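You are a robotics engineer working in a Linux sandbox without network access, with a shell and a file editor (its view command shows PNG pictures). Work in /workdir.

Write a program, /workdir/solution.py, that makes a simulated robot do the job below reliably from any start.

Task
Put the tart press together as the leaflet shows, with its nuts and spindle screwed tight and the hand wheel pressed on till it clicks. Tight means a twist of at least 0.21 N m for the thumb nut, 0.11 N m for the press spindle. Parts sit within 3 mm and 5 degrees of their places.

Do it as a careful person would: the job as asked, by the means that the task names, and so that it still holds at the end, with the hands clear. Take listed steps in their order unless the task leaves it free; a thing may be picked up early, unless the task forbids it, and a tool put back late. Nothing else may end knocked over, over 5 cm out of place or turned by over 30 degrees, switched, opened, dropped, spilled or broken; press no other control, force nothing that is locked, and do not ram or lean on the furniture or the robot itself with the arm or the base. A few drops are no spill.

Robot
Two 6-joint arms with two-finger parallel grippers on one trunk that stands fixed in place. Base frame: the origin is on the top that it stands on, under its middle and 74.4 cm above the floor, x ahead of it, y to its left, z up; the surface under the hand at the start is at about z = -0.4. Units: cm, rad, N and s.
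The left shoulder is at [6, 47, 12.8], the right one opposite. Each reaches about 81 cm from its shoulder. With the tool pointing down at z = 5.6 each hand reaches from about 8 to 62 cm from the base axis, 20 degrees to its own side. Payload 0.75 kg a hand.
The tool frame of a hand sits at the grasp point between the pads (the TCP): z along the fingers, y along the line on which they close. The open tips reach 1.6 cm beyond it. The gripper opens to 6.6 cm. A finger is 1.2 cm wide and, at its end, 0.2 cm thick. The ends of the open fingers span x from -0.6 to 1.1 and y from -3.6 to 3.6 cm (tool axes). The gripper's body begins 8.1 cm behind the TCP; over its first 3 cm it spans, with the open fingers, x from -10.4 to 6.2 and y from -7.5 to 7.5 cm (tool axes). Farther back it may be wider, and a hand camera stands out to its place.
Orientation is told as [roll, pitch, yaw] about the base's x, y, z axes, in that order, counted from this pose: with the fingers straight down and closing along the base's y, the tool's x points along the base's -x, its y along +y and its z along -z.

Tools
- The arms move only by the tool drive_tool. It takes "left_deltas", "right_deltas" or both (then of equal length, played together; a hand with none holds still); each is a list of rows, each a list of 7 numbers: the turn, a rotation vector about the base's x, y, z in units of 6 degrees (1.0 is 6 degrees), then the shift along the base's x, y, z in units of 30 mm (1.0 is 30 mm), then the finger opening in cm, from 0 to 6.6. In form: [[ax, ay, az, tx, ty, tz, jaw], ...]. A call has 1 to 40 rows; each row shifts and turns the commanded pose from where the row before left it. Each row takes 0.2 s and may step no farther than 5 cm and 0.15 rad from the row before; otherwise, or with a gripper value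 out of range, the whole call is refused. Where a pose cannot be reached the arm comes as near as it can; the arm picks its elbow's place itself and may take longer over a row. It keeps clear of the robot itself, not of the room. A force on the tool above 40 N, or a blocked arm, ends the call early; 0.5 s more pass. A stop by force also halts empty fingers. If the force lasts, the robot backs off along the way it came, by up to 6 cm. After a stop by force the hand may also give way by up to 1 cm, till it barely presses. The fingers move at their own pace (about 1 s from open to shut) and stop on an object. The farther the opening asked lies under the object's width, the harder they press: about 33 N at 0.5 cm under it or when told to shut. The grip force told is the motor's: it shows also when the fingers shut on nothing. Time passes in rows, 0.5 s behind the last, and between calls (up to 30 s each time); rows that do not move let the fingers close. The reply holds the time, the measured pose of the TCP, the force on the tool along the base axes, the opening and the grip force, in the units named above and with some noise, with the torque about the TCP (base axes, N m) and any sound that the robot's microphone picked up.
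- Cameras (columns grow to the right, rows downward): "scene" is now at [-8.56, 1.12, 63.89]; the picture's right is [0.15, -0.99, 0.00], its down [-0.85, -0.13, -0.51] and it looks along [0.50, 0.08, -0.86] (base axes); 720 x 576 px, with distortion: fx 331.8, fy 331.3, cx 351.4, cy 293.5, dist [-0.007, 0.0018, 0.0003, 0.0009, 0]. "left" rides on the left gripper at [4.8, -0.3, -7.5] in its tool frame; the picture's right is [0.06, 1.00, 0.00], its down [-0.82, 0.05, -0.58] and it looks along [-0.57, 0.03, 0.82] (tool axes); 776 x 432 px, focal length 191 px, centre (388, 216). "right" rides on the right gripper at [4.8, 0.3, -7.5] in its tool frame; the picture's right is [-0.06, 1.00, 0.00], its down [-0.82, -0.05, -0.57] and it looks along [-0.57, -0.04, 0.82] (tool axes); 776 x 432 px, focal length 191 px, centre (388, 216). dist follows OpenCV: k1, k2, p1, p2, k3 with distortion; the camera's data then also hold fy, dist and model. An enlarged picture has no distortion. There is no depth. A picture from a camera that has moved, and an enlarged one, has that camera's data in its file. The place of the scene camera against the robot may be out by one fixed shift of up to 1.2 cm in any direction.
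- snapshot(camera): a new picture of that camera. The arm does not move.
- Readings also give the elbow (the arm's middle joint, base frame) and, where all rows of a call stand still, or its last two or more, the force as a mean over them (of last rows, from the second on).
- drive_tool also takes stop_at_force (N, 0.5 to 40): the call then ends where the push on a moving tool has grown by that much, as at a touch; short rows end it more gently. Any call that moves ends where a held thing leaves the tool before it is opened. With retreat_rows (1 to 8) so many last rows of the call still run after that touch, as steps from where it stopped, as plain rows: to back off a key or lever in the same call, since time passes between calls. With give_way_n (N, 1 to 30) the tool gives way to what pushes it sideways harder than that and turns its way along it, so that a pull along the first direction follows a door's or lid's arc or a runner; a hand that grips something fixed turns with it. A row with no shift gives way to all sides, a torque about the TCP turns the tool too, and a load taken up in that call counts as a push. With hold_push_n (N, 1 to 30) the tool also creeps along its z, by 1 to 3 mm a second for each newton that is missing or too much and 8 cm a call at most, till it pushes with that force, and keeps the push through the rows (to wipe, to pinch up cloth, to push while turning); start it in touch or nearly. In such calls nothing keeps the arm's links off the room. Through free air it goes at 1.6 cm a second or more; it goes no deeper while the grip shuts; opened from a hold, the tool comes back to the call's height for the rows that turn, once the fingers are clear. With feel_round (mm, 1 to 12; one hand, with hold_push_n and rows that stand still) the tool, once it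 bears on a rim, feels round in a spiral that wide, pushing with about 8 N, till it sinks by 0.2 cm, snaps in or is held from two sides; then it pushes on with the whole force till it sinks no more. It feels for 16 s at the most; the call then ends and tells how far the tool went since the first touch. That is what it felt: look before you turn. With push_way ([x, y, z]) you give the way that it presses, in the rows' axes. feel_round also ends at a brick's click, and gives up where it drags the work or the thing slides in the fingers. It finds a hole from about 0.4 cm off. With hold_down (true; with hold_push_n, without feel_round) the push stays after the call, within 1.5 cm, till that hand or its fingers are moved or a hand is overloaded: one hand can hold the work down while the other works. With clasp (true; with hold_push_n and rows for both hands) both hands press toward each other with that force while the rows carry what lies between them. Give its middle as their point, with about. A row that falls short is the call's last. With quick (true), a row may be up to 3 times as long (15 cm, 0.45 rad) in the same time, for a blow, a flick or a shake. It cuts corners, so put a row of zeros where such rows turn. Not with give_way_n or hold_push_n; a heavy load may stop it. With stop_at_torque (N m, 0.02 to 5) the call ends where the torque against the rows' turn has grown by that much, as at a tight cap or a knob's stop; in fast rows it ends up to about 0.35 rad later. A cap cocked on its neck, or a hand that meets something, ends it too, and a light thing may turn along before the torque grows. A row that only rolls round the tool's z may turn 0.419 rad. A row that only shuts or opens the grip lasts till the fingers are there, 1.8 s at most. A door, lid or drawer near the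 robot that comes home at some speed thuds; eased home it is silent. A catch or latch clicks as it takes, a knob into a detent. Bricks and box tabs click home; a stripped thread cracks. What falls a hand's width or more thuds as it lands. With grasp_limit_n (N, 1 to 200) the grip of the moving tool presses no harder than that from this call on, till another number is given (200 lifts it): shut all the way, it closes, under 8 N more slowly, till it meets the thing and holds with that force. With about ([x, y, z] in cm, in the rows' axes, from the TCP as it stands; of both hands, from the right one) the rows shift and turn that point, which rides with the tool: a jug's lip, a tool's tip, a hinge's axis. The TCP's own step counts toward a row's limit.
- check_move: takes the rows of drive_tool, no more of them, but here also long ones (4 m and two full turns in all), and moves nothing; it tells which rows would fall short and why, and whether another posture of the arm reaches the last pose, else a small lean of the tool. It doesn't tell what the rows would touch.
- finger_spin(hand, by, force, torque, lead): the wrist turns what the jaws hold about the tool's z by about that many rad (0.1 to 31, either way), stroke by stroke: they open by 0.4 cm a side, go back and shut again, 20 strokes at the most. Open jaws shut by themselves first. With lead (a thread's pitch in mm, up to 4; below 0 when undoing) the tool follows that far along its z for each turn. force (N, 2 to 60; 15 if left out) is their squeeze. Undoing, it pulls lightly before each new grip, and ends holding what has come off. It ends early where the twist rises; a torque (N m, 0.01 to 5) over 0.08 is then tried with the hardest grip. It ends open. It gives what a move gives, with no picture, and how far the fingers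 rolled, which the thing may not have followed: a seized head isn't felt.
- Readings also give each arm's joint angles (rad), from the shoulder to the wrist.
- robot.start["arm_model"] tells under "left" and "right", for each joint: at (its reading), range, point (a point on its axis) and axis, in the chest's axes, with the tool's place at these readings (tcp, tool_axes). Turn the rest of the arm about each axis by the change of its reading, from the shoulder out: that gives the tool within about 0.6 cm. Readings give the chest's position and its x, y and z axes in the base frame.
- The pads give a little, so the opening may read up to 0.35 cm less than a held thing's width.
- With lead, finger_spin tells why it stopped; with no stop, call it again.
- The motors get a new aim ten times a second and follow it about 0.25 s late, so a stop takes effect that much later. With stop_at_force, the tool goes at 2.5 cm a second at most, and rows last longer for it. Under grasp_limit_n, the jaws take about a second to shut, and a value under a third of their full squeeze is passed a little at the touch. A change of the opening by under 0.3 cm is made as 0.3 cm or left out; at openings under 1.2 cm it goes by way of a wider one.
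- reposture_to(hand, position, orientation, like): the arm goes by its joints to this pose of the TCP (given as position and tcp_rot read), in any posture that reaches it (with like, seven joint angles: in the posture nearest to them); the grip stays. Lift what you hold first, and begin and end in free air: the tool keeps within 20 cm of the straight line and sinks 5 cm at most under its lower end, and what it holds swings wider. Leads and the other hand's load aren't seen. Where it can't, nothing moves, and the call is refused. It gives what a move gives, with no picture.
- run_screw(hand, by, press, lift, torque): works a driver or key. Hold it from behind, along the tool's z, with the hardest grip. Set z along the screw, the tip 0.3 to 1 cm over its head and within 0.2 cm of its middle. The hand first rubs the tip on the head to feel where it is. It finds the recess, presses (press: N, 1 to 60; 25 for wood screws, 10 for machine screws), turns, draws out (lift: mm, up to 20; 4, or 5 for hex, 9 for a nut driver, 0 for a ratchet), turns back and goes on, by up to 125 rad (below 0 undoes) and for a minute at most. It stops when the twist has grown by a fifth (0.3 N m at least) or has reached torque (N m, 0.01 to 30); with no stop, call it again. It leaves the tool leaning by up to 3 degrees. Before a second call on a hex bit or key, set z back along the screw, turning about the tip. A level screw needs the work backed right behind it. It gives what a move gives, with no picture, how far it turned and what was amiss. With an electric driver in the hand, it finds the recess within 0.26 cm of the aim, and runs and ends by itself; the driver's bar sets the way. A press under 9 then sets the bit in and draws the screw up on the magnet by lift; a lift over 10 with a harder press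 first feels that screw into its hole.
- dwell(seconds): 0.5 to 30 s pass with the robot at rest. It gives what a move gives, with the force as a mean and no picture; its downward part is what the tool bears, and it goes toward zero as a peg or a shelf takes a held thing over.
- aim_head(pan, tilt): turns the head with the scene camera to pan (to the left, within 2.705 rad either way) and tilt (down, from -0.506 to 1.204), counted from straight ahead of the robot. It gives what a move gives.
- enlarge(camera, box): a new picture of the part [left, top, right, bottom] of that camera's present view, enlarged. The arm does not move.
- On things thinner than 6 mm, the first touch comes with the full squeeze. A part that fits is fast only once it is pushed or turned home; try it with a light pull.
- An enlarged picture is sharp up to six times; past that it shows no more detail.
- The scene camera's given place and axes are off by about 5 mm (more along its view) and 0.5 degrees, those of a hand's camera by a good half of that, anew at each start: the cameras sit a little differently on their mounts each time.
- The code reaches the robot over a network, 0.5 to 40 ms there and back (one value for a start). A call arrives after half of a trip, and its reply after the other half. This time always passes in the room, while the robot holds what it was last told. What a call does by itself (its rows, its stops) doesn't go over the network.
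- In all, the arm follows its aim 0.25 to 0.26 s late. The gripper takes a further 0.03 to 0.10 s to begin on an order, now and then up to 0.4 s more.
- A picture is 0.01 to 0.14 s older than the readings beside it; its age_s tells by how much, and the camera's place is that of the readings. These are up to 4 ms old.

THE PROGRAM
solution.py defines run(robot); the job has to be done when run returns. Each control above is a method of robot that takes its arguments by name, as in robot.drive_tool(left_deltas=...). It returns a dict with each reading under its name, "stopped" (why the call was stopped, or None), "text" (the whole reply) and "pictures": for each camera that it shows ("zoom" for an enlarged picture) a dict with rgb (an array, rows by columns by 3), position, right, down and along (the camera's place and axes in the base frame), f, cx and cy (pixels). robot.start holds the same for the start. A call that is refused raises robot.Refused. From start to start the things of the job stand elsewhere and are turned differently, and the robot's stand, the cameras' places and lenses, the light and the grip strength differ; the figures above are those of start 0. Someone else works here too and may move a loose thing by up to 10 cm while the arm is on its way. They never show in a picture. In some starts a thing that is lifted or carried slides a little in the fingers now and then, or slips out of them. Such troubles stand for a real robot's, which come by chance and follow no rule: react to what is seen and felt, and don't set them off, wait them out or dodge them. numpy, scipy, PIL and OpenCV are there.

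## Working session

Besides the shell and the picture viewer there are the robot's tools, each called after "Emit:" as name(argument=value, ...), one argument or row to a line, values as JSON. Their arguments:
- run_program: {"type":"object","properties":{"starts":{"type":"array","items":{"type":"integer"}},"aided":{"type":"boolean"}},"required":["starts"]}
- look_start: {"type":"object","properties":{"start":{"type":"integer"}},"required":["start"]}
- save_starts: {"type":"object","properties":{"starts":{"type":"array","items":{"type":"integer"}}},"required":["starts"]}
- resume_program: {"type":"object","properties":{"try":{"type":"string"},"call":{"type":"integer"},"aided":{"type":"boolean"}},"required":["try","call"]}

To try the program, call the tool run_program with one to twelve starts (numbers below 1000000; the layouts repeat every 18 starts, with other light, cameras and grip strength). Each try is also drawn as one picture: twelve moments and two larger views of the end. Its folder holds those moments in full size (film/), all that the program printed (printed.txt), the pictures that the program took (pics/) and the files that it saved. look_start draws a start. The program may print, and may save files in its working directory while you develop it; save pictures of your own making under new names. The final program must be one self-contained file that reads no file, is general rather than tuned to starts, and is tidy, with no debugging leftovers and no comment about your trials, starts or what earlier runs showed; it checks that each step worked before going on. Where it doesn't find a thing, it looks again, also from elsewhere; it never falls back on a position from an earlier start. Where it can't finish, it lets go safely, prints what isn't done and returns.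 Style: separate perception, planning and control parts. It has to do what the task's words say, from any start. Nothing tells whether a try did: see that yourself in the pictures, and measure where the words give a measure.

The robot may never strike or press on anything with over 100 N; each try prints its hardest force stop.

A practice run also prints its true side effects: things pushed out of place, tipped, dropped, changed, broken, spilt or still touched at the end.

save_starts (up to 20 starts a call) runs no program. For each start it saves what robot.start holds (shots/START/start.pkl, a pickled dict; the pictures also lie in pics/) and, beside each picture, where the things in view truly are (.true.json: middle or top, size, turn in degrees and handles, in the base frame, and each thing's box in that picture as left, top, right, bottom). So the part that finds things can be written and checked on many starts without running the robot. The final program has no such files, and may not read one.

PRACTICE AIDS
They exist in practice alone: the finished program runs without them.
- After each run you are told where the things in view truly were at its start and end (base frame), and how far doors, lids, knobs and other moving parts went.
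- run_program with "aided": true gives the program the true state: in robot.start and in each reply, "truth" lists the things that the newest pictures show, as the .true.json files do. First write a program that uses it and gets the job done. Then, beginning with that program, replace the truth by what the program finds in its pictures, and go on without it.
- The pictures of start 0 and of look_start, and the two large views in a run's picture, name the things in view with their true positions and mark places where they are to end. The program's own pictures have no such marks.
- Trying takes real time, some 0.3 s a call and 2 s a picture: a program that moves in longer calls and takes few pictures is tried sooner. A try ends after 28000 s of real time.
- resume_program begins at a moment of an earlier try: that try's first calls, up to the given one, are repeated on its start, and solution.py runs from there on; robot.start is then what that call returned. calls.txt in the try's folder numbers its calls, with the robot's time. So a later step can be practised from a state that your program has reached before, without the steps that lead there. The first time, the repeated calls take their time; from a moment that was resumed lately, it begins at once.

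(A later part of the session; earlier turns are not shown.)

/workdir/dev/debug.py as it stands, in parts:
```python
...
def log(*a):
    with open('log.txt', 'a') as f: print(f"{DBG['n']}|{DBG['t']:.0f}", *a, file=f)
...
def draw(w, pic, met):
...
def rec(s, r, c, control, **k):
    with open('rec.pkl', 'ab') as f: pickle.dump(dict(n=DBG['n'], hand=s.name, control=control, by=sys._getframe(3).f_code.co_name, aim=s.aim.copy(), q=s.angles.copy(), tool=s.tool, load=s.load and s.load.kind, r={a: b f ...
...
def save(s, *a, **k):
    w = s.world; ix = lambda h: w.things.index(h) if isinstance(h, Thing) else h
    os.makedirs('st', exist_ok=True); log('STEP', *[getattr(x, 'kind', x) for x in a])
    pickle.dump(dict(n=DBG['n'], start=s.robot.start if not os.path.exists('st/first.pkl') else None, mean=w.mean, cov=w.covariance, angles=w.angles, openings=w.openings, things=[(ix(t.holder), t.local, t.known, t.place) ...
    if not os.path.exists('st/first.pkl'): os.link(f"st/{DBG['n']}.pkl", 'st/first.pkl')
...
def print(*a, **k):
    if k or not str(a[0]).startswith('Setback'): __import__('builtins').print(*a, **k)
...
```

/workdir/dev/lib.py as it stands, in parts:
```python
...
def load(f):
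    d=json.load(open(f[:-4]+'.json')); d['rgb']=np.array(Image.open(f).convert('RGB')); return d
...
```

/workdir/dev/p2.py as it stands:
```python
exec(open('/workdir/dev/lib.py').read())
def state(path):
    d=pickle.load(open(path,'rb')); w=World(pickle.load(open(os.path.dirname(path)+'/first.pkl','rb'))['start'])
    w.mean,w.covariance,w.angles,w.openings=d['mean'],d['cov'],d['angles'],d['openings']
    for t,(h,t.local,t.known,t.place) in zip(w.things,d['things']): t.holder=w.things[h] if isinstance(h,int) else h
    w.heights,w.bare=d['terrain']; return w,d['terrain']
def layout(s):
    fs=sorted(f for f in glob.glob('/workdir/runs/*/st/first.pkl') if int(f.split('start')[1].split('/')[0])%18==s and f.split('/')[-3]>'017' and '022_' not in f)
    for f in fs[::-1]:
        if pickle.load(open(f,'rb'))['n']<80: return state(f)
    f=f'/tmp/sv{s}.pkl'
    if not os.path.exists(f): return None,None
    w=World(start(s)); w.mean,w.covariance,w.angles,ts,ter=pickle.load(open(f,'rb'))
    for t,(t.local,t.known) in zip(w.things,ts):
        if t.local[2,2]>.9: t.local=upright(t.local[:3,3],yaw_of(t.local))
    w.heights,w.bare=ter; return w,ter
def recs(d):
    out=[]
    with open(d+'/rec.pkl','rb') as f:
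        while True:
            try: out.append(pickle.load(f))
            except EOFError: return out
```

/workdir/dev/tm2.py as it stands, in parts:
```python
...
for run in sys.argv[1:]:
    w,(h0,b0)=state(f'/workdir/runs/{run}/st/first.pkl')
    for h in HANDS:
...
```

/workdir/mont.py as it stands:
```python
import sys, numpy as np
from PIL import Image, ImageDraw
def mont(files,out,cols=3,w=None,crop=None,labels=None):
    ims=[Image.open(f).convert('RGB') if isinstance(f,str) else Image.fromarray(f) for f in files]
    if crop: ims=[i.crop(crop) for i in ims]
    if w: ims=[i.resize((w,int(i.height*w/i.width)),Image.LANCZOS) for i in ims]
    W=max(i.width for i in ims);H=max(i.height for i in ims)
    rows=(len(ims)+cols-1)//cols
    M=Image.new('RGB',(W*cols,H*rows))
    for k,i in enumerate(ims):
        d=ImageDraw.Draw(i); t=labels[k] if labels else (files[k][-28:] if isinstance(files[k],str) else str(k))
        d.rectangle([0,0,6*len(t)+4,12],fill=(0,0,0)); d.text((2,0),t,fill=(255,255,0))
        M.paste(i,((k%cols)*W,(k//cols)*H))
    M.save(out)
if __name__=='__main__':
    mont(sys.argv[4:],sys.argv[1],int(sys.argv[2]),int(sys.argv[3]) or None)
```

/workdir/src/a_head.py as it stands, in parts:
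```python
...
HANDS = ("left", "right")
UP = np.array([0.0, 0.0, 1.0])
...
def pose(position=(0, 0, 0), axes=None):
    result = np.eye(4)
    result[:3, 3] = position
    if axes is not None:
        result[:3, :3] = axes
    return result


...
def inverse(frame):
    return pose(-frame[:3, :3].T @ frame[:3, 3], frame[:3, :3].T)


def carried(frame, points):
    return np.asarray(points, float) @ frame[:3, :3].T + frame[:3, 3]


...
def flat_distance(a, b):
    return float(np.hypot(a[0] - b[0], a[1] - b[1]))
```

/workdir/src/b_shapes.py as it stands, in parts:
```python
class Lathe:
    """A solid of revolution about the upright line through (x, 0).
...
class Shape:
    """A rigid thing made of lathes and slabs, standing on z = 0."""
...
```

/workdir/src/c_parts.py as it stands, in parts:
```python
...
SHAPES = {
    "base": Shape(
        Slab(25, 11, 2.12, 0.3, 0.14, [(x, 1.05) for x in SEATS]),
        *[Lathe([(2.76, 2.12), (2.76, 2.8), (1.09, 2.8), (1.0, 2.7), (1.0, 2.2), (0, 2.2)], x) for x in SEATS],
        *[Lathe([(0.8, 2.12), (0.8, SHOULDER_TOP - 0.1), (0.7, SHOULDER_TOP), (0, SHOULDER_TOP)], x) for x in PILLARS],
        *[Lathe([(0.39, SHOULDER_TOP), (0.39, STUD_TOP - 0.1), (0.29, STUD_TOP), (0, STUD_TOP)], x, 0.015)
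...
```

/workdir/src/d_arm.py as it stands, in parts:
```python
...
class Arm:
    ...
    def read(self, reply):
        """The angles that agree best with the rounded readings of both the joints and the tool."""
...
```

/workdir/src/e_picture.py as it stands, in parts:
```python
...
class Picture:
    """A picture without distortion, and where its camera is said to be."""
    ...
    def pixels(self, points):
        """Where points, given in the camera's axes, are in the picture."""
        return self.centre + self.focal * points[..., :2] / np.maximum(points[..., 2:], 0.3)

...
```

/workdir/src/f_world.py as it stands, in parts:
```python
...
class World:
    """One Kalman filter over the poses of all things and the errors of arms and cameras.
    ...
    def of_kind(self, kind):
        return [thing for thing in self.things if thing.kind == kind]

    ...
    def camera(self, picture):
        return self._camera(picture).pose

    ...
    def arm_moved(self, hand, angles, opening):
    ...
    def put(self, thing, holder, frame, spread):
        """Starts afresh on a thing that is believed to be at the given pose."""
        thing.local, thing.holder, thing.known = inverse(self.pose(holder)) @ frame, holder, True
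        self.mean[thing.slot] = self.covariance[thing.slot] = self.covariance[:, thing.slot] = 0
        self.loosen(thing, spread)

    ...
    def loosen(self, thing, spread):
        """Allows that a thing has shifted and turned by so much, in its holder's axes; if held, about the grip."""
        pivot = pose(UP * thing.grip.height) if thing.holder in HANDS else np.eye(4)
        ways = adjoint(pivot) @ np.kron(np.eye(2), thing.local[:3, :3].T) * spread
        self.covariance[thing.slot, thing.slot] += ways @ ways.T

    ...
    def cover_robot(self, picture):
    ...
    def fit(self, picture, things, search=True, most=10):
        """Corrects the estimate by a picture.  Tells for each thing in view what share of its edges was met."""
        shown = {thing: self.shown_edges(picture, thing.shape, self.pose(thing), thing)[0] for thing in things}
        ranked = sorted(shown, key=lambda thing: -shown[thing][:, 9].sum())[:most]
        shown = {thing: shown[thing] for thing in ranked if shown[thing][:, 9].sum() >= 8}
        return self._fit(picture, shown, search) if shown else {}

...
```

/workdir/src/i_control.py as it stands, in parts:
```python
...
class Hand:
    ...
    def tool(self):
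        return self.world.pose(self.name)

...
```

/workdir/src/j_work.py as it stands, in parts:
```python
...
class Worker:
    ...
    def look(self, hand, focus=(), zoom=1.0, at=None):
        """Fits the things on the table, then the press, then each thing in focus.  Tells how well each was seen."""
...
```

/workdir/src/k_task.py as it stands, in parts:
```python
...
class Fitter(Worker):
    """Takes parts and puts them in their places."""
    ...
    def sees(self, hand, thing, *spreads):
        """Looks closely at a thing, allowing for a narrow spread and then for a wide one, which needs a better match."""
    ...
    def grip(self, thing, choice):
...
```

```bash
cd /workdir && cat src/i_control.py; cat sb.sh ov.sh dev/x_upto.py dev/x_only.py dev/x_rep.py; ls runs/052_start134 runs/052_start134/pics | head -40
```

```text
# ======================================================================
# Control
# ======================================================================

class Hand:
    """Drives one arm.  Its joints sag and stick, so each is aimed past its goal by as much as it will lag."""

    # The lags of the joints while their angles fall and while they rise, and what gravity's lever adds to them.
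    LAGS = np.array([(-2.0, -2.1, -11.5, -1.4, -6.0, -2.0), (2.0, 7.7, 2.5, 1.4, 2.0, 2.0)]) * 1e-3
    SAGS = np.array([(0, -34.5, 0, -11, -4, 0), (0, -10.6, 0, -11, -4, 0)]) * 1e-3
    SHOULDER_STIFFNESS = 20000.0

    def __init__(self, robot, world, name):
        self.robot, self.world, self.name, self.arm = robot, world, name, world.arms[name]
        self.aim, self.jaw = self.angles + self.lags(self.angles).mean(0), min(self.opening, 6.6)
        self.reply, self.moves, self.clicks = robot.start, 0, 0

    @property
    def angles(self):
        return self.world.angles[self.name]

    @property
    def opening(self):
        return self.world.openings[self.name]

    @property
    def tool(self):
        return self.world.pose(self.name)

    @property
    def load(self):
        return next((thing for thing in self.world.known() if thing.holder == self.name), None)

    @property
    def force(self):
        """The force on the tool: outward, sideways and upward."""
        return self.reply[self.name + "_ft_force"] @ about_z(self.angles[0])

    @property
    def push(self):
        """The upward force on the tool, less the share of the false radial force that a stretched arm shows."""
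        outward, _, upward = self.force
        return upward - 0.2 * max(outward - 10, 0)

    @property
    def twist(self):
        """The torque with which the hand turns a thing clockwise about the vertical."""
        return self.reply[self.name + "_wrist_torque"][2]

    def lags(self, angles):
        return self.LAGS + self.SAGS * self.arm.levers(angles)

    def call(self, control, **arguments):
        self.reply = getattr(self.robot, control)(**arguments)
        self.clicks += any(word in str(self.reply.get("heard")) for word in ("click", "snap"))
        for hand in HANDS:
            self.world.arm_moved(hand, self.world.arms[hand].read(self.reply), self.reply[hand + "_grip_width"])
        return self.reply

    def play(self, aims, most_turn=0.148, **options):
        """Plays a row for each set of angles.  Tells why the arm was stopped, if it was."""
        rows, tools = [], [self.arm.forward(aim) for aim in [self.aim, *aims]]
        for a, b in zip(tools, tools[1:]):
            turn, shift = rotation_vector(b[:3, :3] @ a[:3, :3].T), (b - a)[:3, 3]
            parts = 1 + int(max(np.linalg.norm(turn) / most_turn, np.linalg.norm(shift) / 4.95))
            rows += [[*map(float, np.r_[turn / np.radians(6), shift / 3] / parts), float(self.jaw)]] * parts
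        self.aim = np.array(aims[-1])
        for first in range(0, len(rows), 40):
            stopped = self.call("drive_tool", **{self.name + "_deltas": rows[first:first + 40]}, **options)["stopped"]
            if stopped:
                self.aim, self.moves = self.angles + np.clip(0, *self.lags(self.angles)), 0
                return stopped
        return None

    def send(self, aims, **options):
        stopped = self.play(aims, **options)
        if stopped:
            raise Setback(f"the {self.name} arm was {stopped}")

    def follow(self, corners, pace=1.0, free=True):
        """Goes through sets of angles.  In free air, where the joints end up shows where their aim truly is."""
        start = self.angles
        low, high = self.lags(start)
        aims, rising, last = [], np.clip((self.aim - start - low) / (high - low), 0, 1), start
        for angles in self._timed(np.array([start, *corners]), pace):
            moving = np.abs(angles - last) > 3e-4
            rising, last = np.where(moving, angles > last, rising), np.where(moving, angles, last)
            low, high = self.lags(angles)
            aims.append(angles + low + rising * (high - low))
        self.send(aims + aims[-1:])
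        if free:
            off = np.linalg.norm(twist_between(*map(self.arm.forward, (self.angles, corners[-1]))) * (1, 1, 1, 20, 20, 20))
            lag = self.aim - self.angles
            due = np.where(np.abs(self.angles - start) > 1e-3, low + rising * (high - low), np.clip(lag, low, high))
            self.moves = 1 + self.moves * (off < 1.5)
            self.aim += (due - lag) / min(self.moves, 4)
            if off > 3.0:
                raise Setback(f"the {self.name} arm ended {off:.0f} cm off")

    def _timed(self, corners, pace):
        """The angles at which each row ends, for a smooth start and stop."""
        dense = np.vstack([corners[:1]] + [np.linspace(a, b, 2 + int(np.abs(b - a).max() / 0.05))[1:]
                                          for a, b in zip(corners, corners[1:])])
        tools = [self.arm.forward(angles) for angles in dense]
        twists = np.array([twist_between(a, b) for a, b in zip(tools, tools[1:])])
        lengths = np.max([np.linalg.norm(twists[:, :3], axis=1) / 4.2, np.linalg.norm(twists[:, 3:], axis=1) / 0.135,
                          np.abs(np.diff(dense, axis=0)).max(1) / 0.16], 0) / pace
        stretched = np.abs(np.diff(dense[:, 1:3], axis=0)).max(1) / (0.16 * np.clip(dense[1:, 2] - self.arm.kink, 0.3, 2) ** 2)
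        clock = np.r_[0, np.cumsum(np.maximum(lengths, stretched) + 1e-9)]
        count = int(np.ceil(clock[-1] + min(clock[-1], 1.6)))
        speeds = np.minimum(1, np.minimum(0.5 + 0.5 * np.arange(count), 0.25 + 0.4 * np.arange(count)[::-1]))
        times = np.cumsum(speeds) / speeds.sum() * clock[-1]
        return np.array([np.interp(times, clock, column) for column in dense.T]).T

    def miss(self, goal, point):
        """How far a point of the tool is from where a goal puts it, and the turn that is left."""
        tool = self.tool
        return np.r_[carried(goal, point) - carried(tool, point), rotation_vector(goal[:3, :3] @ tool[:3, :3].T)]

    def nudge(self, shift, turn=0.0):
        """Shifts the aim a little and turns it about the vertical.  Tells why the arm was stopped, if it was."""
        aim = self.arm.forward(self.aim)
        angles = self.arm.solve(pose(aim[:3, 3] + shift, about_z(turn) @ aim[:3, :3]))
        if angles is None:
            raise Setback(f"the {self.name} arm reaches no farther")
        return self.play([angles] * 2)

    def bend(self, shift):
        """Shifts the aim a little by waist, elbow and wrist.  The shoulder, which sticks most, is left where it is."""
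        ways = np.transpose([(1, 0, 0, 0, 0, 0), (0, 0, 1, 0, -1, 0), (0, 0, 0, 0, 1, 0)])
        self.send([self.aim + ways @ np.linalg.solve(self.arm.jacobian(self.angles)[:3] @ ways, shift)] * 2)

    def bear_down(self, force):
        """Presses harder by about some force, with the shoulder alone.  Tells why the arm was stopped, if it was."""
        lever = flat_distance(self.tool[:3, 3], self.arm.shoulder)
        return self.play([self.aim + (0, force * lever / self.SHOULDER_STIFFNESS, 0, 0, 0, 0)] * 2)

    def roll(self, angle):
        """Turns the last joint to an angle."""
        end = np.r_[self.aim[:5], angle]
        self.send(np.linspace(self.aim, end, 2 + int(abs(angle - self.aim[5]) / 0.39))[1:], most_turn=0.41)

    def settle(self):
        """Lets the joints rest where they are, without strain.  Unlike rows, this sets their aim outright."""
        easy = self.angles + self.lags(self.angles).mean(0)
        tool = self.arm.forward(easy)
        self.call("reposture_to", hand=self.name, position=tool[:3, 3].tolist(),
                  orientation=Rotation.from_matrix(tool[:3, :3] @ FINGERS_DOWN.T).as_euler("xyz").tolist(),
                  like=list(self.reply[self.name + "_joint angles"]))
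        self.aim = easy

    def relax(self, share=1.0):
        """Takes the strain off the joints, if one is aimed farther off than a share of what it sticks by."""
        low, high = self.lags(self.angles)
        easy = self.angles + (low + high) / 2
        if (np.abs(self.aim - easy) > share * (high - low) / 2 + 0.003)[:5].any():
            self.send([easy])

    def set_jaw(self, opening, force=HARDEST):
        self.jaw = opening
        self.send([self.aim] * 2, grasp_limit_n=force)


#!/bin/bash
# sb.sh RUN : setbacks of all starts of a run, repeated ones counted
for d in /workdir/runs/$1_start*; do echo "== ${d##*/} $(tail -1 $d/printed.txt | cut -c1-40) $(tail -1 $d/log.txt)"
grep -E 'SETBACK [^d]|RUMMAGED|DROPTEST|Traceback|Error' $d/log.txt | sed 's/SETBACK //; s/ in row [0-9]* ([a-z]* hand)//; s/ (the readings.*//; s/; the commanded.*//; s/the force on the tool passed its limit//' | cut -c1-110 | awk '{k=$0; sub(/^[0-9|]* /,"",k); if(!(k in n)){o[++m]=k; f[k]=$1} n[k]++} END{for(i=1;i<=m;i++) print "  " f[o[i]], o[i], (n[o[i]]>1?"x" n[o[i]]:"")}'; done
#!/bin/bash
# ov.sh run n n n : montage of overlays -> /tmp/m.png
r=$1; shift; python - "$r" "$@" <<'P'
import sys,cv2,numpy as np,glob
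ims=[]
for n in sys.argv[2:]:
    im=cv2.imread(f'/workdir/runs/{sys.argv[1]}/ov/{int(n):04d}.jpg'); 
    if len(sys.argv)>3: im=cv2.resize(im,(776,432),interpolation=cv2.INTER_AREA)
    cv2.putText(im,n,(5,425),0,.6,(0,255,255),2); ims.append(im)
if len(ims)>1:
    ims+=[0*ims[0]]*(len(ims)%2); ims=[np.vstack([np.hstack(ims[i:i+2]) for i in range(0,len(ims),2)])]
cv2.imwrite('/tmp/m.png',ims[0])
P


def experiment(s):
    while s.undone()[0][0].kind != 'punch' and s.accomplish(*s.undone()[0]): pass

# experiment: only take some parts to a stopover
def only(self):
    w=self.world
    near=lambda t:min(flat_distance(w.pose(t)[:3,3],a.shoulder) for a in w.arms.values())
    for t in sorted([t for t in w.known() if t.kind in GRIPS and (near(t)<17.6 or flat_distance(w.pose(t)[:3,3],(0,0))<9.5)],key=near):
        step=STAND_UP if t.kind=='spindle' else next(s for s in STEPS if s.kind==t.kind); w.mishaps.clear(); save(self,t.kind)
        for _ in range(3):
            try:
                if self.in_doubt: self.take_stock(step,0)
                if t.holder not in HANDS: self.take(t,Planner(w,t).first_grasp(w.pose(t),self.goal(step,step.places[0])))
                self.put_down(self.hands[t.holder],Planner(w,t).any_stop()); break
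            except Setback:
                w.mishaps.append(self.last_goal)
                with contextlib.suppress(Setback): self.recover(step)
Fitter.assemble=only

np.set_printoptions(suppress=True, linewidth=200, precision=2)
def run(robot):
    f = Fitter(robot); h = f.hands['right']; out = open('log.txt', 'w')
    def show(tag):
        t = h.arm.forward(h.angles)
        print(tag, h.reply['time_s'], t[:3, 3], 'lag', np.round((h.aim - h.angles) * 1e3, 1), 'F', np.round(h.reply['right_ft_force']), file=out, flush=True)
    def rep(q):
        T = h.arm.forward(q)
        r = h.call('reposture_to', hand='right', position=list(map(float, T[:3, 3])), orientation=list(map(float, Rotation.from_matrix(T[:3, :3] @ FINGERS_DOWN.T).as_euler('xyz'))), like=list(map(float, np.insert(q, 2, 0))))
        h.aim = np.array(q); return r
    def roll(a, step=0.39):
        h.send(np.linspace(h.aim, np.r_[h.aim[:5], a], 2 + int(abs(a - h.aim[5]) / step))[1:], most_turn=0.41)
    h.jaw = 4.2
    for q in (np.array([0.3, 0.67, 0.72, 0.03, 1.55, 0]), np.array([0.4, 0.6, 0.9, 0.03, 1.45, 0])):
        print('kink', h.arm.kink, 'band', h.lags(q) * 1e3, file=out)
        h.follow([q]); show('follow')
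        r = rep(q + h.lags(q).mean(0)); print(r['text'][:300], file=out); show('rep')
        h.send([h.aim] * 2); show('hold')
        for a in (-2.6, 2.6) * 4: roll(a); show('roll')
        for a in (-2.6, 2.6) * 2: roll(a, 0.14); show('slow')
        for a in (0, -2.6, 2.6, -2.6, 2.6, 0):
            try: rep(np.r_[h.aim[:5], a]); show('rep roll')
            except robot.Refused as e: print('refused', e, file=out)
        for d in [-1] * 6 + [1] * 10 + [-1] * 4:
            h.send([h.aim + (0, 0.005 * d, 0, 0, 0, 0)] * 2); show('q2')
runs/052_start134:
calls.txt
film
film.png
log.txt
ov
pics
printed.txt
rec.pkl
solution.py
st

runs/052_start134/pics:
000_left.json
000_left.png
000_right.json
000_right.png
000_scene.json
000_scene.png
005_zoom.json
005_zoom.png
006_zoom.json
006_zoom.png
007_zoom.json
007_zoom.png
008_zoom.json
008_zoom.png
009_zoom.json
009_zoom.png
010_zoom.json
010_zoom.png
013_right.json
013_right.png
015_right.json
015_right.png
018_right.json
018_right.png
020_right.json
020_right.png
023_right.json
```

```bash
cd /workdir && head -c 1500 dev/rr.py; echo; echo ----; head -c 1500 dev/sp.py; echo ----; head -c 1200 dev/ih.py; echo ----; cat dev/lib.py | head -40; sed -n 370,392p runs/052_start134/calls.txt | cut -c1-160; ls runs/052_start134/pics | sed -n 150,175p; cat runs/052_start134/pics/013_right.json; du -sh runs; df -h . | tail -1
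```

```text
import sys,pickle,numpy as np
np.set_printoptions(suppress=True,precision=2,linewidth=200)
def recs(d):
    f=open(f'/workdir/runs/{d}/rec.pkl','rb')
    while 1:
        try: yield pickle.load(f)
        except EOFError: return
if __name__=='__main__':
  for r in recs(sys.argv[1]):
    if int(sys.argv[2])<=r['n']<=int(sys.argv[3]):
        h=r['hand']; q=r['r']
        print(r['n'],f"{q['time_s']:.1f}",h[0],r['by'][:9],r['tool'][:3,3],'q',r['q'],'F',np.round(q[h+'_ft_force']).astype(int),'T',q[h+'_wrist_torque'][2],'w',q[h+'_grip_width'],q[h+'_grip_force'],q.get('stopped') or '',q.get('heard') or '')

----
# in-hand corrections against how the insertion went: python dev/sp.py KIND RUNS
exec(open('/workdir/dev/p2.py').read())
import re
K=sys.argv[1]; out=[]
for d in sorted(sum([glob.glob('/workdir/runs/'+a+'*') for a in sys.argv[2:]],[])):
    L=open(d+'/log.txt').read().split('\n'); R={r['n']:r for r in recs(d)}; on=False
    for l in L:
        if ' take '+K in l: on=True; tot=np.zeros(6); descs=0
        elif on and ('SETB' in l or ' put ' in l): on=False
        elif on and 'look' in l and K in l:
            n=int(l.split('|')[0]); r=R[max(k for k in R if k<=n)]
            if r['load']:
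                v=np.array([float(x) for x in l.split(K)[1].split('[')[1].split(']')[0].split()]); T=r['tool'][:3,:3]
                tot+=np.r_[T.T@v[:3],T.T@v[3:]]
        elif on and 'desc' in l and ('to 1.00' in l if K=='spring' else 'to -0.60' in l):
            n=int(l.split('|')[0]); k=int(l.split()[2]); r=R[n]; T=r['tool'][:3,:3]; m=[float(x) for x in l.split('[')[1].split(']')[0].split()]
            ms=T.T@np.r_[m[:2],0]
            out.append((tot[0],f"{d[-11:].replace('_start','/')} r{r['q'][2]:.1f} foot {tot[0]:+.1f} {tot[1]:+.1f} {tot[2]:+.1f} tilt {tot[4]:+.1f} n{k} got {l.split('got')[1].split()[0]} miss {ms[0]:+.1f} {ms[1]:+.1f}")); on=False
for _,o in sorted(out): print(o)
----
# mean and sd of first in-hand corrections by kind (tool axes)
exec(open('/workdir/dev/p2.py').read())
out=collections.defaultdict(list)
for d in sorted(sum([glob.glob('/workdir/runs/'+a+'*') for a in sys.argv[1:]],[])):
    L=open(d+'/log.txt').read().split('\n'); R={r['n']:r for r in recs(d)}; on=False
    for l in L:
        if ' take ' in l: on=True; tot=np.zeros(6); K=l.split()[2]
        elif on and 'SETB' in l: on=False
        elif on and ' put ' in l: on=False; out[K].append(tot)
        elif on and 'look' in l and K in l:
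            n=int(l.split('|')[0]); r=R[max(k for k in R if k<=n)]
            if r['load']:
                v=np.array([float(x) for x in l.split(K)[1].split('[')[1].split(']')[0].split()]); T=r['tool'][:3,:3]
                tot+=np.r_[T.T@v[:3],T.T@v[3:]]
for k,v in out.items():
    v=np.array(v); print(k,len(v),np.round(np.median(v,0),1),np.round(1.48*np.median(abs(v-np.median(v,0)),0),1))
----
import os,glob,json,pickle,sys,time
os.environ['OMP_NUM_THREADS']='1';os.environ['OPENBLAS_NUM_THREADS']='1'
for _f in sorted(glob.glob('/workdir/src/*.py')): exec(compile(open(_f).read(),_f,'exec'))
sys.path.insert(0,'/workdir')
from mont import mont
from PIL import Image
np.set_printoptions(suppress=True,linewidth=200,precision=2)
NAMES={'tart press base':'base','centring peg':'peg','cup die':'die'}
def kind_of(n):
    for k,w in (('base','base'),('peg','peg'),('die','die'),('tin','tin'),('spring','spring'),('plate','plate'),('bush','bush'),('bar','bar'),('bridge','bridge'),('punch','punch'),('nut','nut'),('spindle','spindle'),('wheel','wheel'),('block','block')):
        if w in n.split(): return k
def load(f):
    d=json.load(open(f[:-4]+'.json')); d['rgb']=np.array(Image.open(f).convert('RGB')); return d
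def start(s): return pickle.load(open(f'/workdir/shots/{s}/start.pkl','rb'))
def setstate(w,r):
    for h in HANDS: w.arm_moved(h,w.arms[h].solve(read_tool(r,h)),r[h+'_grip_width'])
def draw(w,pic,things=None,met={},scale=1,cover=True):
    im=pic.rgb.copy()
    if cover:
        c=cv2.findContours(pic.covered,cv2.RETR_LIST,cv2.CHAIN_APPROX_SIMPLE)[0]; cv2.drawContours(im,c,-1,(0,160,255),1)
    if scale!=1: im=cv2.resize(im,None,fx=scale,fy=scale,interpolation=cv2.INTER_CUBIC if scale>1 else cv2.INTER_AREA)
    back=inverse(w.camera(pic))
    for t in things or w.known():
        e=w.shown_edges(pic,t.shape,w.pose(t),t)[0]
        if not len(e): continue
        px=(pic.pixels(carried(back@w.pose(t),e[:,:3]))+.5)*scale-.5
        for p,k in zip(px,e[:,9]): cv2.circle(im,tuple(np.rint(p*8).astype(int)),5,(255,0,255) if k==1 else (0,255,255),-1,cv2.LINE_AA,3)
        if t in met: cv2.putText(im,f'{t.kind} {met[t]:.2f}',(int(px[:,0].min()),int(px[:,1].min())-3),0,.42,(0,0,0),3); cv2.putText(im,f'{t.kind} {met[t]:.2f}',(int(px[:,0].min()),int(px[:,1].min())-3),0,.42,(255,255,255),1)
    return im
def truth_pose(t): return upright([*t['centre'][:2],0],np.radians(t['yaw']))
370 479.1 s enlarge
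371 481.4 s drive_tool
372 514.3 s drive_tool
373 514.3 s enlarge
374 516.0 s drive_tool
375 516.9 s drive_tool
376 517.9 s drive_tool
377 518.8 s drive_tool
378 519.7 s drive_tool
379 520.4 s drive_tool
380 521.9 s drive_tool
381 523.6 s drive_tool
382 523.6 s enlarge
383 528.3 s drive_tool
384 528.4 s enlarge
385 530.3 s drive_tool
386 531.2 s drive_tool
387 532.2 s drive_tool
388 533.1 s drive_tool
389 534.0 s drive_tool
390 534.0 s enlarge
391 535.2 s drive_tool
392 536.1 s drive_tool
490_zoom.png
491_zoom.json
491_zoom.png
504_zoom.json
504_zoom.png
518_zoom.json
518_zoom.png
529_zoom.json
529_zoom.png
541_zoom.json
541_zoom.png
553_zoom.json
553_zoom.png
564_zoom.json
564_zoom.png
577_zoom.json
577_zoom.png
578_zoom.json
578_zoom.png
590_zoom.json
590_zoom.png
604_zoom.json
604_zoom.png
617_zoom.json
617_zoom.png
629_zoom.json
{"position": [18.35, -25.2, 33.69], "right": [-0.8308, 0.5566, -0.0004], "down": [0.4521, 0.6754, 0.5827], "along": [0.3246, 0.484, -0.8127], "f": 191.2, "cx": 388.0, "cy": 216.0, "age_s": 0.04}14G	runs
/dev/vda        252G   15G   67G  19% /
```

```bash
cd /workdir && cat > dev/spr.py <<'E'
# collect in-hand spring pictures with the world as it was at the grip
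exec(open('/workdir/dev/lib.py').read())
import re
def recs(d):
    f=open(d+'/rec.pkl','rb')
    while 1:
        try: yield pickle.load(f)
        except EOFError: return
class Fake:
    Refused=KeyError
def cases(d):
    L=open(d+'/log.txt').read().split('\n'); R={r['n']:r for r in recs(d)}
    calls=[l.split() for l in open(d+'/calls.txt')]; calls=[c for c in calls if c and c[0].isdigit()]
    en=[int(c[0]) for c in calls if c[3]=='enlarge']
    pics=sorted(glob.glob(d+'/pics/*_zoom.png'),key=lambda f:int(os.path.basename(f).split('_')[0]))
    P=dict(zip(en,pics))
    first=pickle.load(open(d+'/st/first.pkl','rb'))['start']
    for i,l in enumerate(L):
        if 'STEP spring' in l and 'take spring' in L[i+1]:
            n0=int(l.split('|')[0]); st=pickle.load(open(f'{d}/st/{n0}.pkl','rb'))
            rb=Fake(); rb.start=first; s=Fitter(rb); w=s.world
            w.mean,w.covariance,w.angles,w.openings=st['mean'],st['cov'],st['angles'],st['openings']
            for t,(h,t.local,t.known,t.place) in zip(w.things,st['things']): t.holder=w.things[h] if isinstance(h,int) else h
            hand=s.hands[L[i+1].split()[3]]; xy=np.array([float(x) for x in L[i+1].split('[')[1].split()[:2]])/10
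            thing=min(w.of_kind('spring'),key=lambda t:flat_distance(w.pose(t)[:3,3],xy))
            took=next((int(m.split('|')[0]) for m in L[i+1:i+8] if ' took' in m),None)
            end=next(int(m.split('|')[0]) for m in L[i+1:] if 'SETB' in m or ' put ' in m or 'to 1.00' in m or 'END' in m)
            if not took or end<took: continue
            k=0
            for n in range(n0+1,end):
                if n in R:
                    for h in HANDS: w.arm_moved(h,w.arms[h].read(R[n]['r']),R[n]['r'][h+'_grip_width'])
                if n in P:
                    s.picture=lambda *a,n=n:Picture(hand.name,load(P[n]))
                    if n<took: s.sees(hand,thing,(0.15,0.15,0,0,0,0.02))
                    elif R[max(m for m in R if m<n)]['load']:
                        s.look(hand); k+=1
                        yield dict(d=d,n=n,k=k,pic=P[n],hand=hand.name,mean=w.mean.copy(),cov=w.covariance.copy(),angles=dict(w.angles),openings=dict(w.openings),ix=w.things.index(thing),things=[(w.things.index(t.holder) if isinstance(t.holder,Thing) else t.holder,t.local,t.known) for t in w.things])
                if n==took:
                    held=inverse(hand.tool)@w.pose(thing); held[1,3]-=carried(held,UP*thing.grip.height)[1]
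                    w.put(thing,hand.name,hand.tool@held,np.zeros(6))
if __name__=='__main__':
    out=[]
    for d in sorted(sum([glob.glob('/workdir/runs/'+a+'*') for a in sys.argv[1:]],[])):
        try: out+=list(cases(d))
        except Exception as e: print(d,repr(e))
    pickle.dump(out,open('/tmp/spr.pkl','wb')); print(len(out))
E
time python dev/spr.py 050 051 052
```

```text
153
real	0m31.627s
user	0m29.567s
sys	0m1.023s
```

```bash
cd /workdir && cat > dev/spr2.py <<'E'
exec(open('/workdir/dev/lib.py').read())
C=pickle.load(open('/tmp/spr.pkl','rb')); firsts={}
def setup(c):
    if c['d'] not in firsts: firsts[c['d']]=World(pickle.load(open(c['d']+'/st/first.pkl','rb'))['start'])
    w=firsts[c['d']]; w.mean,w.covariance,w.angles,w.openings=c['mean'].copy(),c['cov'].copy(),c['angles'],c['openings']
    for t,(h,t.local,t.known) in zip(w.things,c['things']): t.holder=w.things[h] if isinstance(h,int) else h
    if 'P' not in c: c['P']=w.cover_robot(Picture(c['hand'],load(c['pic'])))
    return w,w.things[c['ix']],c['P']
def ev(shape,cs,spread=(0.2,0.04,0.2,0.01,0.02,0.01)):
    out=[]
    for c in cs:
        w,t,p=setup(c); t.shape=shape; b=t.local.copy(); w.loosen(t,spread); m=w.fit(p,[t]).get(t,0)
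        out.append(np.r_[np.degrees(np.arctan2(b[0,2],-b[2,2])),m,10*(t.local-b)[:3,3],10*(carried(t.local,UP*6.2)-carried(b,UP*6.2))[:2]])
    return np.array(out)
def rep(name,o):
    print(name)
    for lo,hi in ((-40,-18),(-18,-6),(-6,6),(6,18),(18,40)):
        s=o[(o[:,0]>lo)&(o[:,0]<=hi)]
        if len(s): print(f'  tilt {lo}..{hi} n={len(s)}','med',np.median(s[:,1:],0),'sd',s[:,1:].std(0))
def tube(r=1.4,lo=0,hi=6.9,c=0.15,rough=0.05,ri=0.95):
    return Shape(Lathe([(ri,lo),(r-c,lo),(r,lo+c),(r,hi-c),(r-c,hi),(ri+c,hi),(ri,hi-c),(ri,lo)],rough=rough,creases=False),reversible=True)
if __name__=='__main__':
    cs=[c for c in C if c['k']!=2]
    rep('now',ev(SHAPES['spring'],cs))
    rep('lo .3',ev(tube(lo=.3),cs))
    rep('lo .3 hi 6.6',ev(tube(lo=.3,hi=6.6),cs))
    rep('r1.36',ev(tube(r=1.36),cs))
E
time python dev/spr2.py
```

```text
now
  tilt -40..-18 n=24 med [ 0.94 -2.2  -0.06  1.92 -0.6  -0.03] sd [0.01 0.75 0.21 1.02 0.66 0.09]
  tilt -18..-6 n=28 med [ 0.94 -1.64  0.05  1.51 -0.07  0.09] sd [0.01 0.69 0.21 1.15 0.46 0.14]
  tilt -6..6 n=43 med [ 0.95 -1.14  0.    1.84 -0.45  0.05] sd [0.   0.54 0.3  1.01 0.46 0.1 ]
lo .3
  tilt -40..-18 n=24 med [ 0.94 -1.01 -0.04  1.62 -0.38 -0.03] sd [0.01 0.65 0.21 1.09 0.73 0.1 ]
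  tilt -18..-6 n=28 med [ 0.94 -0.95  0.08  1.63 -0.09  0.07] sd [0.01 0.81 0.22 1.1  0.47 0.15]
  tilt -6..6 n=43 med [ 0.95 -0.91  0.03  1.87 -0.45  0.05] sd [0.   0.65 0.31 1.01 0.46 0.09]
lo .3 hi 6.6
  tilt -40..-18 n=24 med [ 0.94 -1.12 -0.09  0.45 -1.53 -0.01] sd [0.01 0.7  0.21 1.21 0.71 0.09]
  tilt -18..-6 n=28 med [ 0.94 -1.29  0.06  0.05 -1.13  0.07] sd [0.01 0.94 0.19 1.   0.5  0.11]
  tilt -6..6 n=43 med [ 0.95 -1.25 -0.03  0.5  -1.01  0.06] sd [0.01 0.79 0.29 0.91 0.44 0.09]
r1.36
  tilt -40..-18 n=24 med [ 0.94 -2.17 -0.05  2.08 -0.11 -0.05] sd [0.01 0.77 0.23 1.04 0.65 0.09]
  tilt -18..-6 n=28 med [ 0.94 -1.49  0.06  1.38  0.31  0.09] sd [0.01 0.66 0.21 1.14 0.45 0.15]
  tilt -6..6 n=43 med [ 0.95 -0.91  0.03  1.4  -0.07  0.05] sd [0.   0.53 0.29 0.98 0.46 0.1 ]
real	0m15.467s
user	0m13.921s
sys	0m1.332s
```

```bash
cd /workdir && python dev/ih.py 050 051 052; cat > dev/spr3.py <<'E'
exec(open('/workdir/dev/spr2.py').read().split("if __name__")[0])
cs=[c for c in C if '134' in c['d'] and c['k'] in(1,3)][:4]
ims=[]
for c in cs:
    w,t,p=setup(c); im=draw(w,p,[t],scale=2,cover=False)
    m=(p.pixels(carried(inverse(w.camera(p))@w.pose(t),UP*4))*2).astype(int)
    x=np.clip(m[0]-190,0,im.shape[1]-380); y=np.clip(m[1]-250,0,im.shape[0]-500); ims.append(im[y:y+500,x:x+380])
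Image.fromarray(np.hstack(ims)).save('/tmp/m.png')
E
python dev/spr3.py
```

```text
peg 62 [-0.   0.  -0.1 -0.1  0.2 -0. ] [0.2 0.1 0.2 0.4 0.4 0. ]
die 78 [-0.1 -0.  -0.   0.1 -0.1  0. ] [0.2 0.1 0.3 0.3 0.3 0.1]
tin 81 [-0.1 -0.  -0.1  0.1  0.3 -0. ] [0.4 0.2 0.3 0.4 0.5 0. ]
spring 82 [-0.9 -0.3  1.5  0.3 -0.7  0. ] [0.7 0.5 1.3 0.4 0.6 0. ]
plate 38 [-0.  0.  0.  0. -0.  0.] [0.1 0.1 0.2 0.1 0.2 0. ]
bush 70 [-0.2 -0.   0.2  0.  -0.1  0. ] [0.4 0.1 0.3 0.3 0.4 0. ]
punch 85 [-0.1  0.  -0.1  0.  -0.1 -0. ] [0.3 0.2 0.3 0.2 0.2 0.1]
bar 29 [-0.  -0.  -0.1 -0.1 -0.2 -0. ] [0.1 0.1 0.2 0.3 0.3 0.1]
bridge 29 [ 0.   0.  -0.2  0.   0.  -0. ] [0.1 0.3 0.3 0.2 0.3 0.1]
nut 59 [-0.5  0.1 -0.   0.2 -1.9 -0. ] [0.3 0.3 0.2 1.1 1.1 0. ]
spindle 67 [-0.   0.   0.2 -0.1  0.   0. ] [0.5 0.6 0.4 0.7 0.5 0.2]
wheel 53 [-0.2 -0.1 -0.1 -0.1 -0.  -0. ] [0.3 0.2 0.2 0.3 0.4 0. ]
```

View /tmp/m.png

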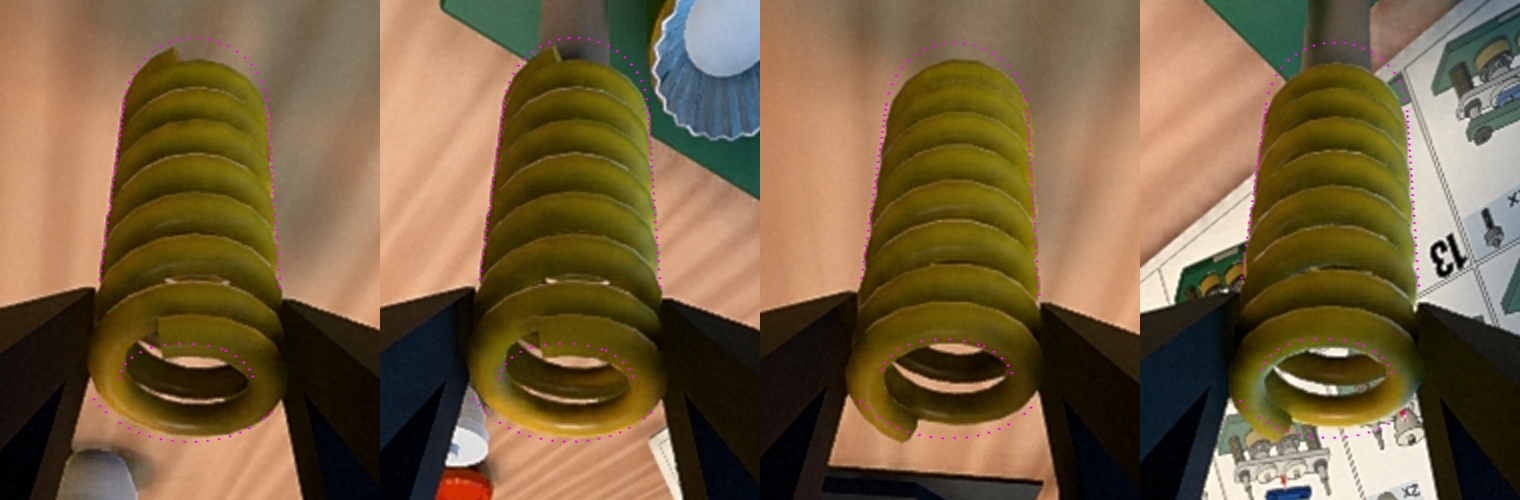

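```bash
cd /workdir && cat > dev/spr4.py <<'E'
exec(open('/workdir/dev/spr2.py').read().split("if __name__")[0])
def coil(lo,hi,rr,r=1.4,c=.15,ri=.95):
    class Coil(Lathe):
        def _rings(self, eye, spacing):
            for rows in super()._rings(eye, spacing):
                rows[:, 2] += np.where(rows[:,2]<3,lo,-hi); rows[:, 10] = rr
                yield rows
    return Shape(Coil([(ri,0),(r-c,0),(r,c),(r,6.9-c),(r-c,6.9),(ri+c,6.9),(ri,6.9-c),(ri,0)],rough=.05,creases=False),reversible=True)
cs=[c for c in C if c['k']!=2]
for a in ((.4,.2,.05),(.4,.2,.1),(.4,.2,.15),(.35,.35,.12),(.5,.2,.12),(.4,.2,.12,1.38,.15,.92),(.4,.1,.12,1.38,.15,.92)):
    rep(str(a),ev(coil(*a),cs))
E
time python dev/spr4.py
```

```text
(0.4, 0.2, 0.05)
  tilt -40..-18 n=24 med [ 0.94 -0.96 -0.04  0.18 -0.84 -0.1 ] sd [0.   0.76 0.21 0.37 0.68 0.08]
  tilt -18..-6 n=28 med [ 0.94 -1.22  0.11 -0.33 -1.11 -0.  ] sd [0.01 1.11 0.24 0.52 0.82 0.07]
  tilt -6..6 n=43 med [ 0.95 -1.59  0.03 -0.27 -0.92 -0.01] sd [0.01 0.91 0.29 0.51 0.44 0.08]
(0.4, 0.2, 0.1)
  tilt -40..-18 n=24 med [ 0.95 -2.39 -0.06 -0.6  -2.1  -0.07] sd [0.   1.04 0.2  0.32 0.83 0.08]
  tilt -18..-6 n=28 med [ 0.95 -1.61  0.09 -0.61 -1.14 -0.01] sd [0.01 0.82 0.24 0.35 0.65 0.07]
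  tilt -6..6 n=43 med [ 0.95 -1.67  0.1  -0.72 -1.04 -0.01] sd [0.   0.6  0.25 0.46 0.43 0.09]
(0.4, 0.2, 0.15)
  tilt -40..-18 n=24 med [ 0.95 -2.31 -0.07 -0.61 -1.97 -0.07] sd [0.   0.99 0.18 0.32 0.82 0.08]
  tilt -18..-6 n=28 med [ 0.95 -1.76  0.1  -0.63 -1.22  0.01] sd [0.01 0.43 0.23 0.21 0.4  0.07]
  tilt -6..6 n=43 med [ 0.96 -1.46  0.12 -0.57 -0.98 -0.  ] sd [0.   0.48 0.25 0.35 0.39 0.09]
(0.35, 0.35, 0.12)
  tilt -40..-18 n=24 med [ 0.95 -2.56 -0.08 -0.66 -2.15 -0.08] sd [0.   0.99 0.19 0.29 0.81 0.08]
  tilt -18..-6 n=28 med [ 0.95 -1.67  0.08 -0.67 -1.29 -0.02] sd [0.01 0.76 0.24 0.31 0.61 0.08]
  tilt -6..6 n=43 med [ 0.96 -1.91  0.1  -0.89 -1.15 -0.01] sd [0.   0.54 0.26 0.45 0.44 0.09]
(0.5, 0.2, 0.12)
  tilt -40..-18 n=24 med [ 0.95 -1.79 -0.05 -0.47 -1.62 -0.07] sd [0.   1.06 0.2  0.35 0.89 0.08]
  tilt -18..-6 n=28 med [ 0.95 -1.32  0.11 -0.46 -0.89 -0.01] sd [0.01 0.6  0.24 0.27 0.51 0.07]
  tilt -6..6 n=43 med [ 0.96 -1.53  0.12 -0.66 -0.95 -0.01] sd [0.   0.55 0.25 0.43 0.43 0.09]
(0.4, 0.2, 0.12, 1.38, 0.15, 0.92)
  tilt -40..-18 n=24 med [ 0.95 -2.5  -0.05 -0.87 -2.08 -0.08] sd [0.   1.01 0.19 0.3  0.84 0.08]
  tilt -18..-6 n=28 med [ 0.95 -1.59  0.1  -0.89 -1.2  -0.02] sd [0.01 0.71 0.25 0.3  0.58 0.07]
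  tilt -6..6 n=43 med [ 0.96 -1.52  0.12 -0.87 -0.81 -0.02] sd [0.   0.56 0.25 0.44 0.44 0.08]
(0.4, 0.1, 0.12, 1.38, 0.15, 0.92)
  tilt -40..-18 n=24 med [ 0.95 -2.11 -0.05 -0.68 -1.69 -0.07] sd [0.01 0.83 0.19 0.21 0.61 0.08]
  tilt -18..-6 n=28 med [ 0.95 -1.36  0.11 -0.51 -0.56  0.02] sd [0.01 0.58 0.24 0.16 0.37 0.09]
  tilt -6..6 n=43 med [ 0.96 -0.99  0.06 -0.22 -0.23  0.01] sd [0.   0.4  0.27 0.26 0.35 0.1 ]
real	0m23.396s
user	0m21.883s
sys	0m1.198s
```

```bash
cd /workdir && sed -i 's/^for a in .*/for a in eval(sys.argv[1]):/' dev/spr4.py && time python dev/spr4.py "((.4,.15,.05,1.37,.15,.95),(.4,.15,.05,1.35,.15,.95),(.5,.15,.05,1.35,.15,.92),(.5,.1,.05,1.35,.15,.92),(.5,.1,.08,1.35,.15,.92),(.55,.1,.08,1.37,.15,.92))"
```

```text
(0.4, 0.15, 0.05, 1.37, 0.15, 0.95)
  tilt -40..-18 n=24 med [ 0.94 -0.81 -0.   -0.24 -0.63 -0.09] sd [0.   0.76 0.21 0.45 0.71 0.08]
  tilt -18..-6 n=28 med [ 0.94 -0.86  0.12 -0.63 -0.63  0.  ] sd [0.01 1.07 0.25 0.39 0.58 0.08]
  tilt -6..6 n=43 med [ 0.95 -0.97 -0.   -0.18 -0.47  0.01] sd [0.   0.9  0.29 0.46 0.45 0.09]
(0.4, 0.15, 0.05, 1.35, 0.15, 0.95)
  tilt -40..-18 n=24 med [ 0.94 -0.76  0.   -0.57 -0.6  -0.1 ] sd [0.   0.78 0.21 0.47 0.66 0.09]
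  tilt -18..-6 n=28 med [ 0.94 -0.71  0.14 -0.88 -0.43  0.01] sd [0.01 1.06 0.27 0.38 0.58 0.09]
  tilt -6..6 n=43 med [ 0.95 -0.66 -0.   -0.35 -0.22  0.01] sd [0.01 0.86 0.3  0.45 0.45 0.09]
(0.5, 0.15, 0.05, 1.35, 0.15, 0.92)
  tilt -40..-18 n=24 med [ 0.94 -0.28 -0.04 -0.48 -0.19 -0.08] sd [0.   0.77 0.22 0.49 0.69 0.09]
  tilt -18..-6 n=28 med [ 0.94 -0.44  0.13 -0.8  -0.05  0.02] sd [0.01 1.08 0.28 0.36 0.62 0.1 ]
  tilt -6..6 n=43 med [ 0.95 -0.45  0.   -0.22  0.06 -0.01] sd [0.01 0.89 0.3  0.42 0.44 0.1 ]
(0.5, 0.1, 0.05, 1.35, 0.15, 0.92)
  tilt -40..-18 n=24 med [ 0.94 -0.3  -0.05 -0.39 -0.1  -0.08] sd [0.01 0.77 0.22 0.32 0.6  0.09]
  tilt -18..-6 n=28 med [ 0.94 -0.14  0.1  -0.1   0.37  0.07] sd [0.01 1.01 0.25 0.34 0.45 0.14]
  tilt -6..6 n=43 med [ 0.95 -0.24  0.01  0.42  0.06  0.02] sd [0.   0.75 0.33 0.5  0.45 0.09]
(0.5, 0.1, 0.08, 1.35, 0.15, 0.92)
  tilt -40..-18 n=24 med [ 0.95 -1.1  -0.06 -0.69 -0.82 -0.07] sd [0.   0.79 0.22 0.24 0.6  0.08]
  tilt -18..-6 n=28 med [ 0.95 -0.66  0.14 -0.33  0.21  0.04] sd [0.01 0.77 0.26 0.19 0.42 0.12]
  tilt -6..6 n=43 med [ 0.95 -0.61  0.05  0.01  0.17  0.  ] sd [0.   0.5  0.31 0.3  0.37 0.1 ]
(0.55, 0.1, 0.08, 1.37, 0.15, 0.92)
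  tilt -40..-18 n=24 med [ 0.95 -0.92 -0.07 -0.42 -0.78 -0.09] sd [0.   0.89 0.22 0.29 0.7  0.08]
  tilt -18..-6 n=28 med [ 0.95 -0.5   0.12 -0.15  0.12  0.04] sd [0.01 0.77 0.25 0.2  0.42 0.12]
  tilt -6..6 n=43 med [ 0.95 -0.61  0.04  0.18 -0.06  0.  ] sd [0.   0.51 0.3  0.29 0.36 0.09]
real	0m21.238s
user	0m19.094s
sys	0m1.832s
```

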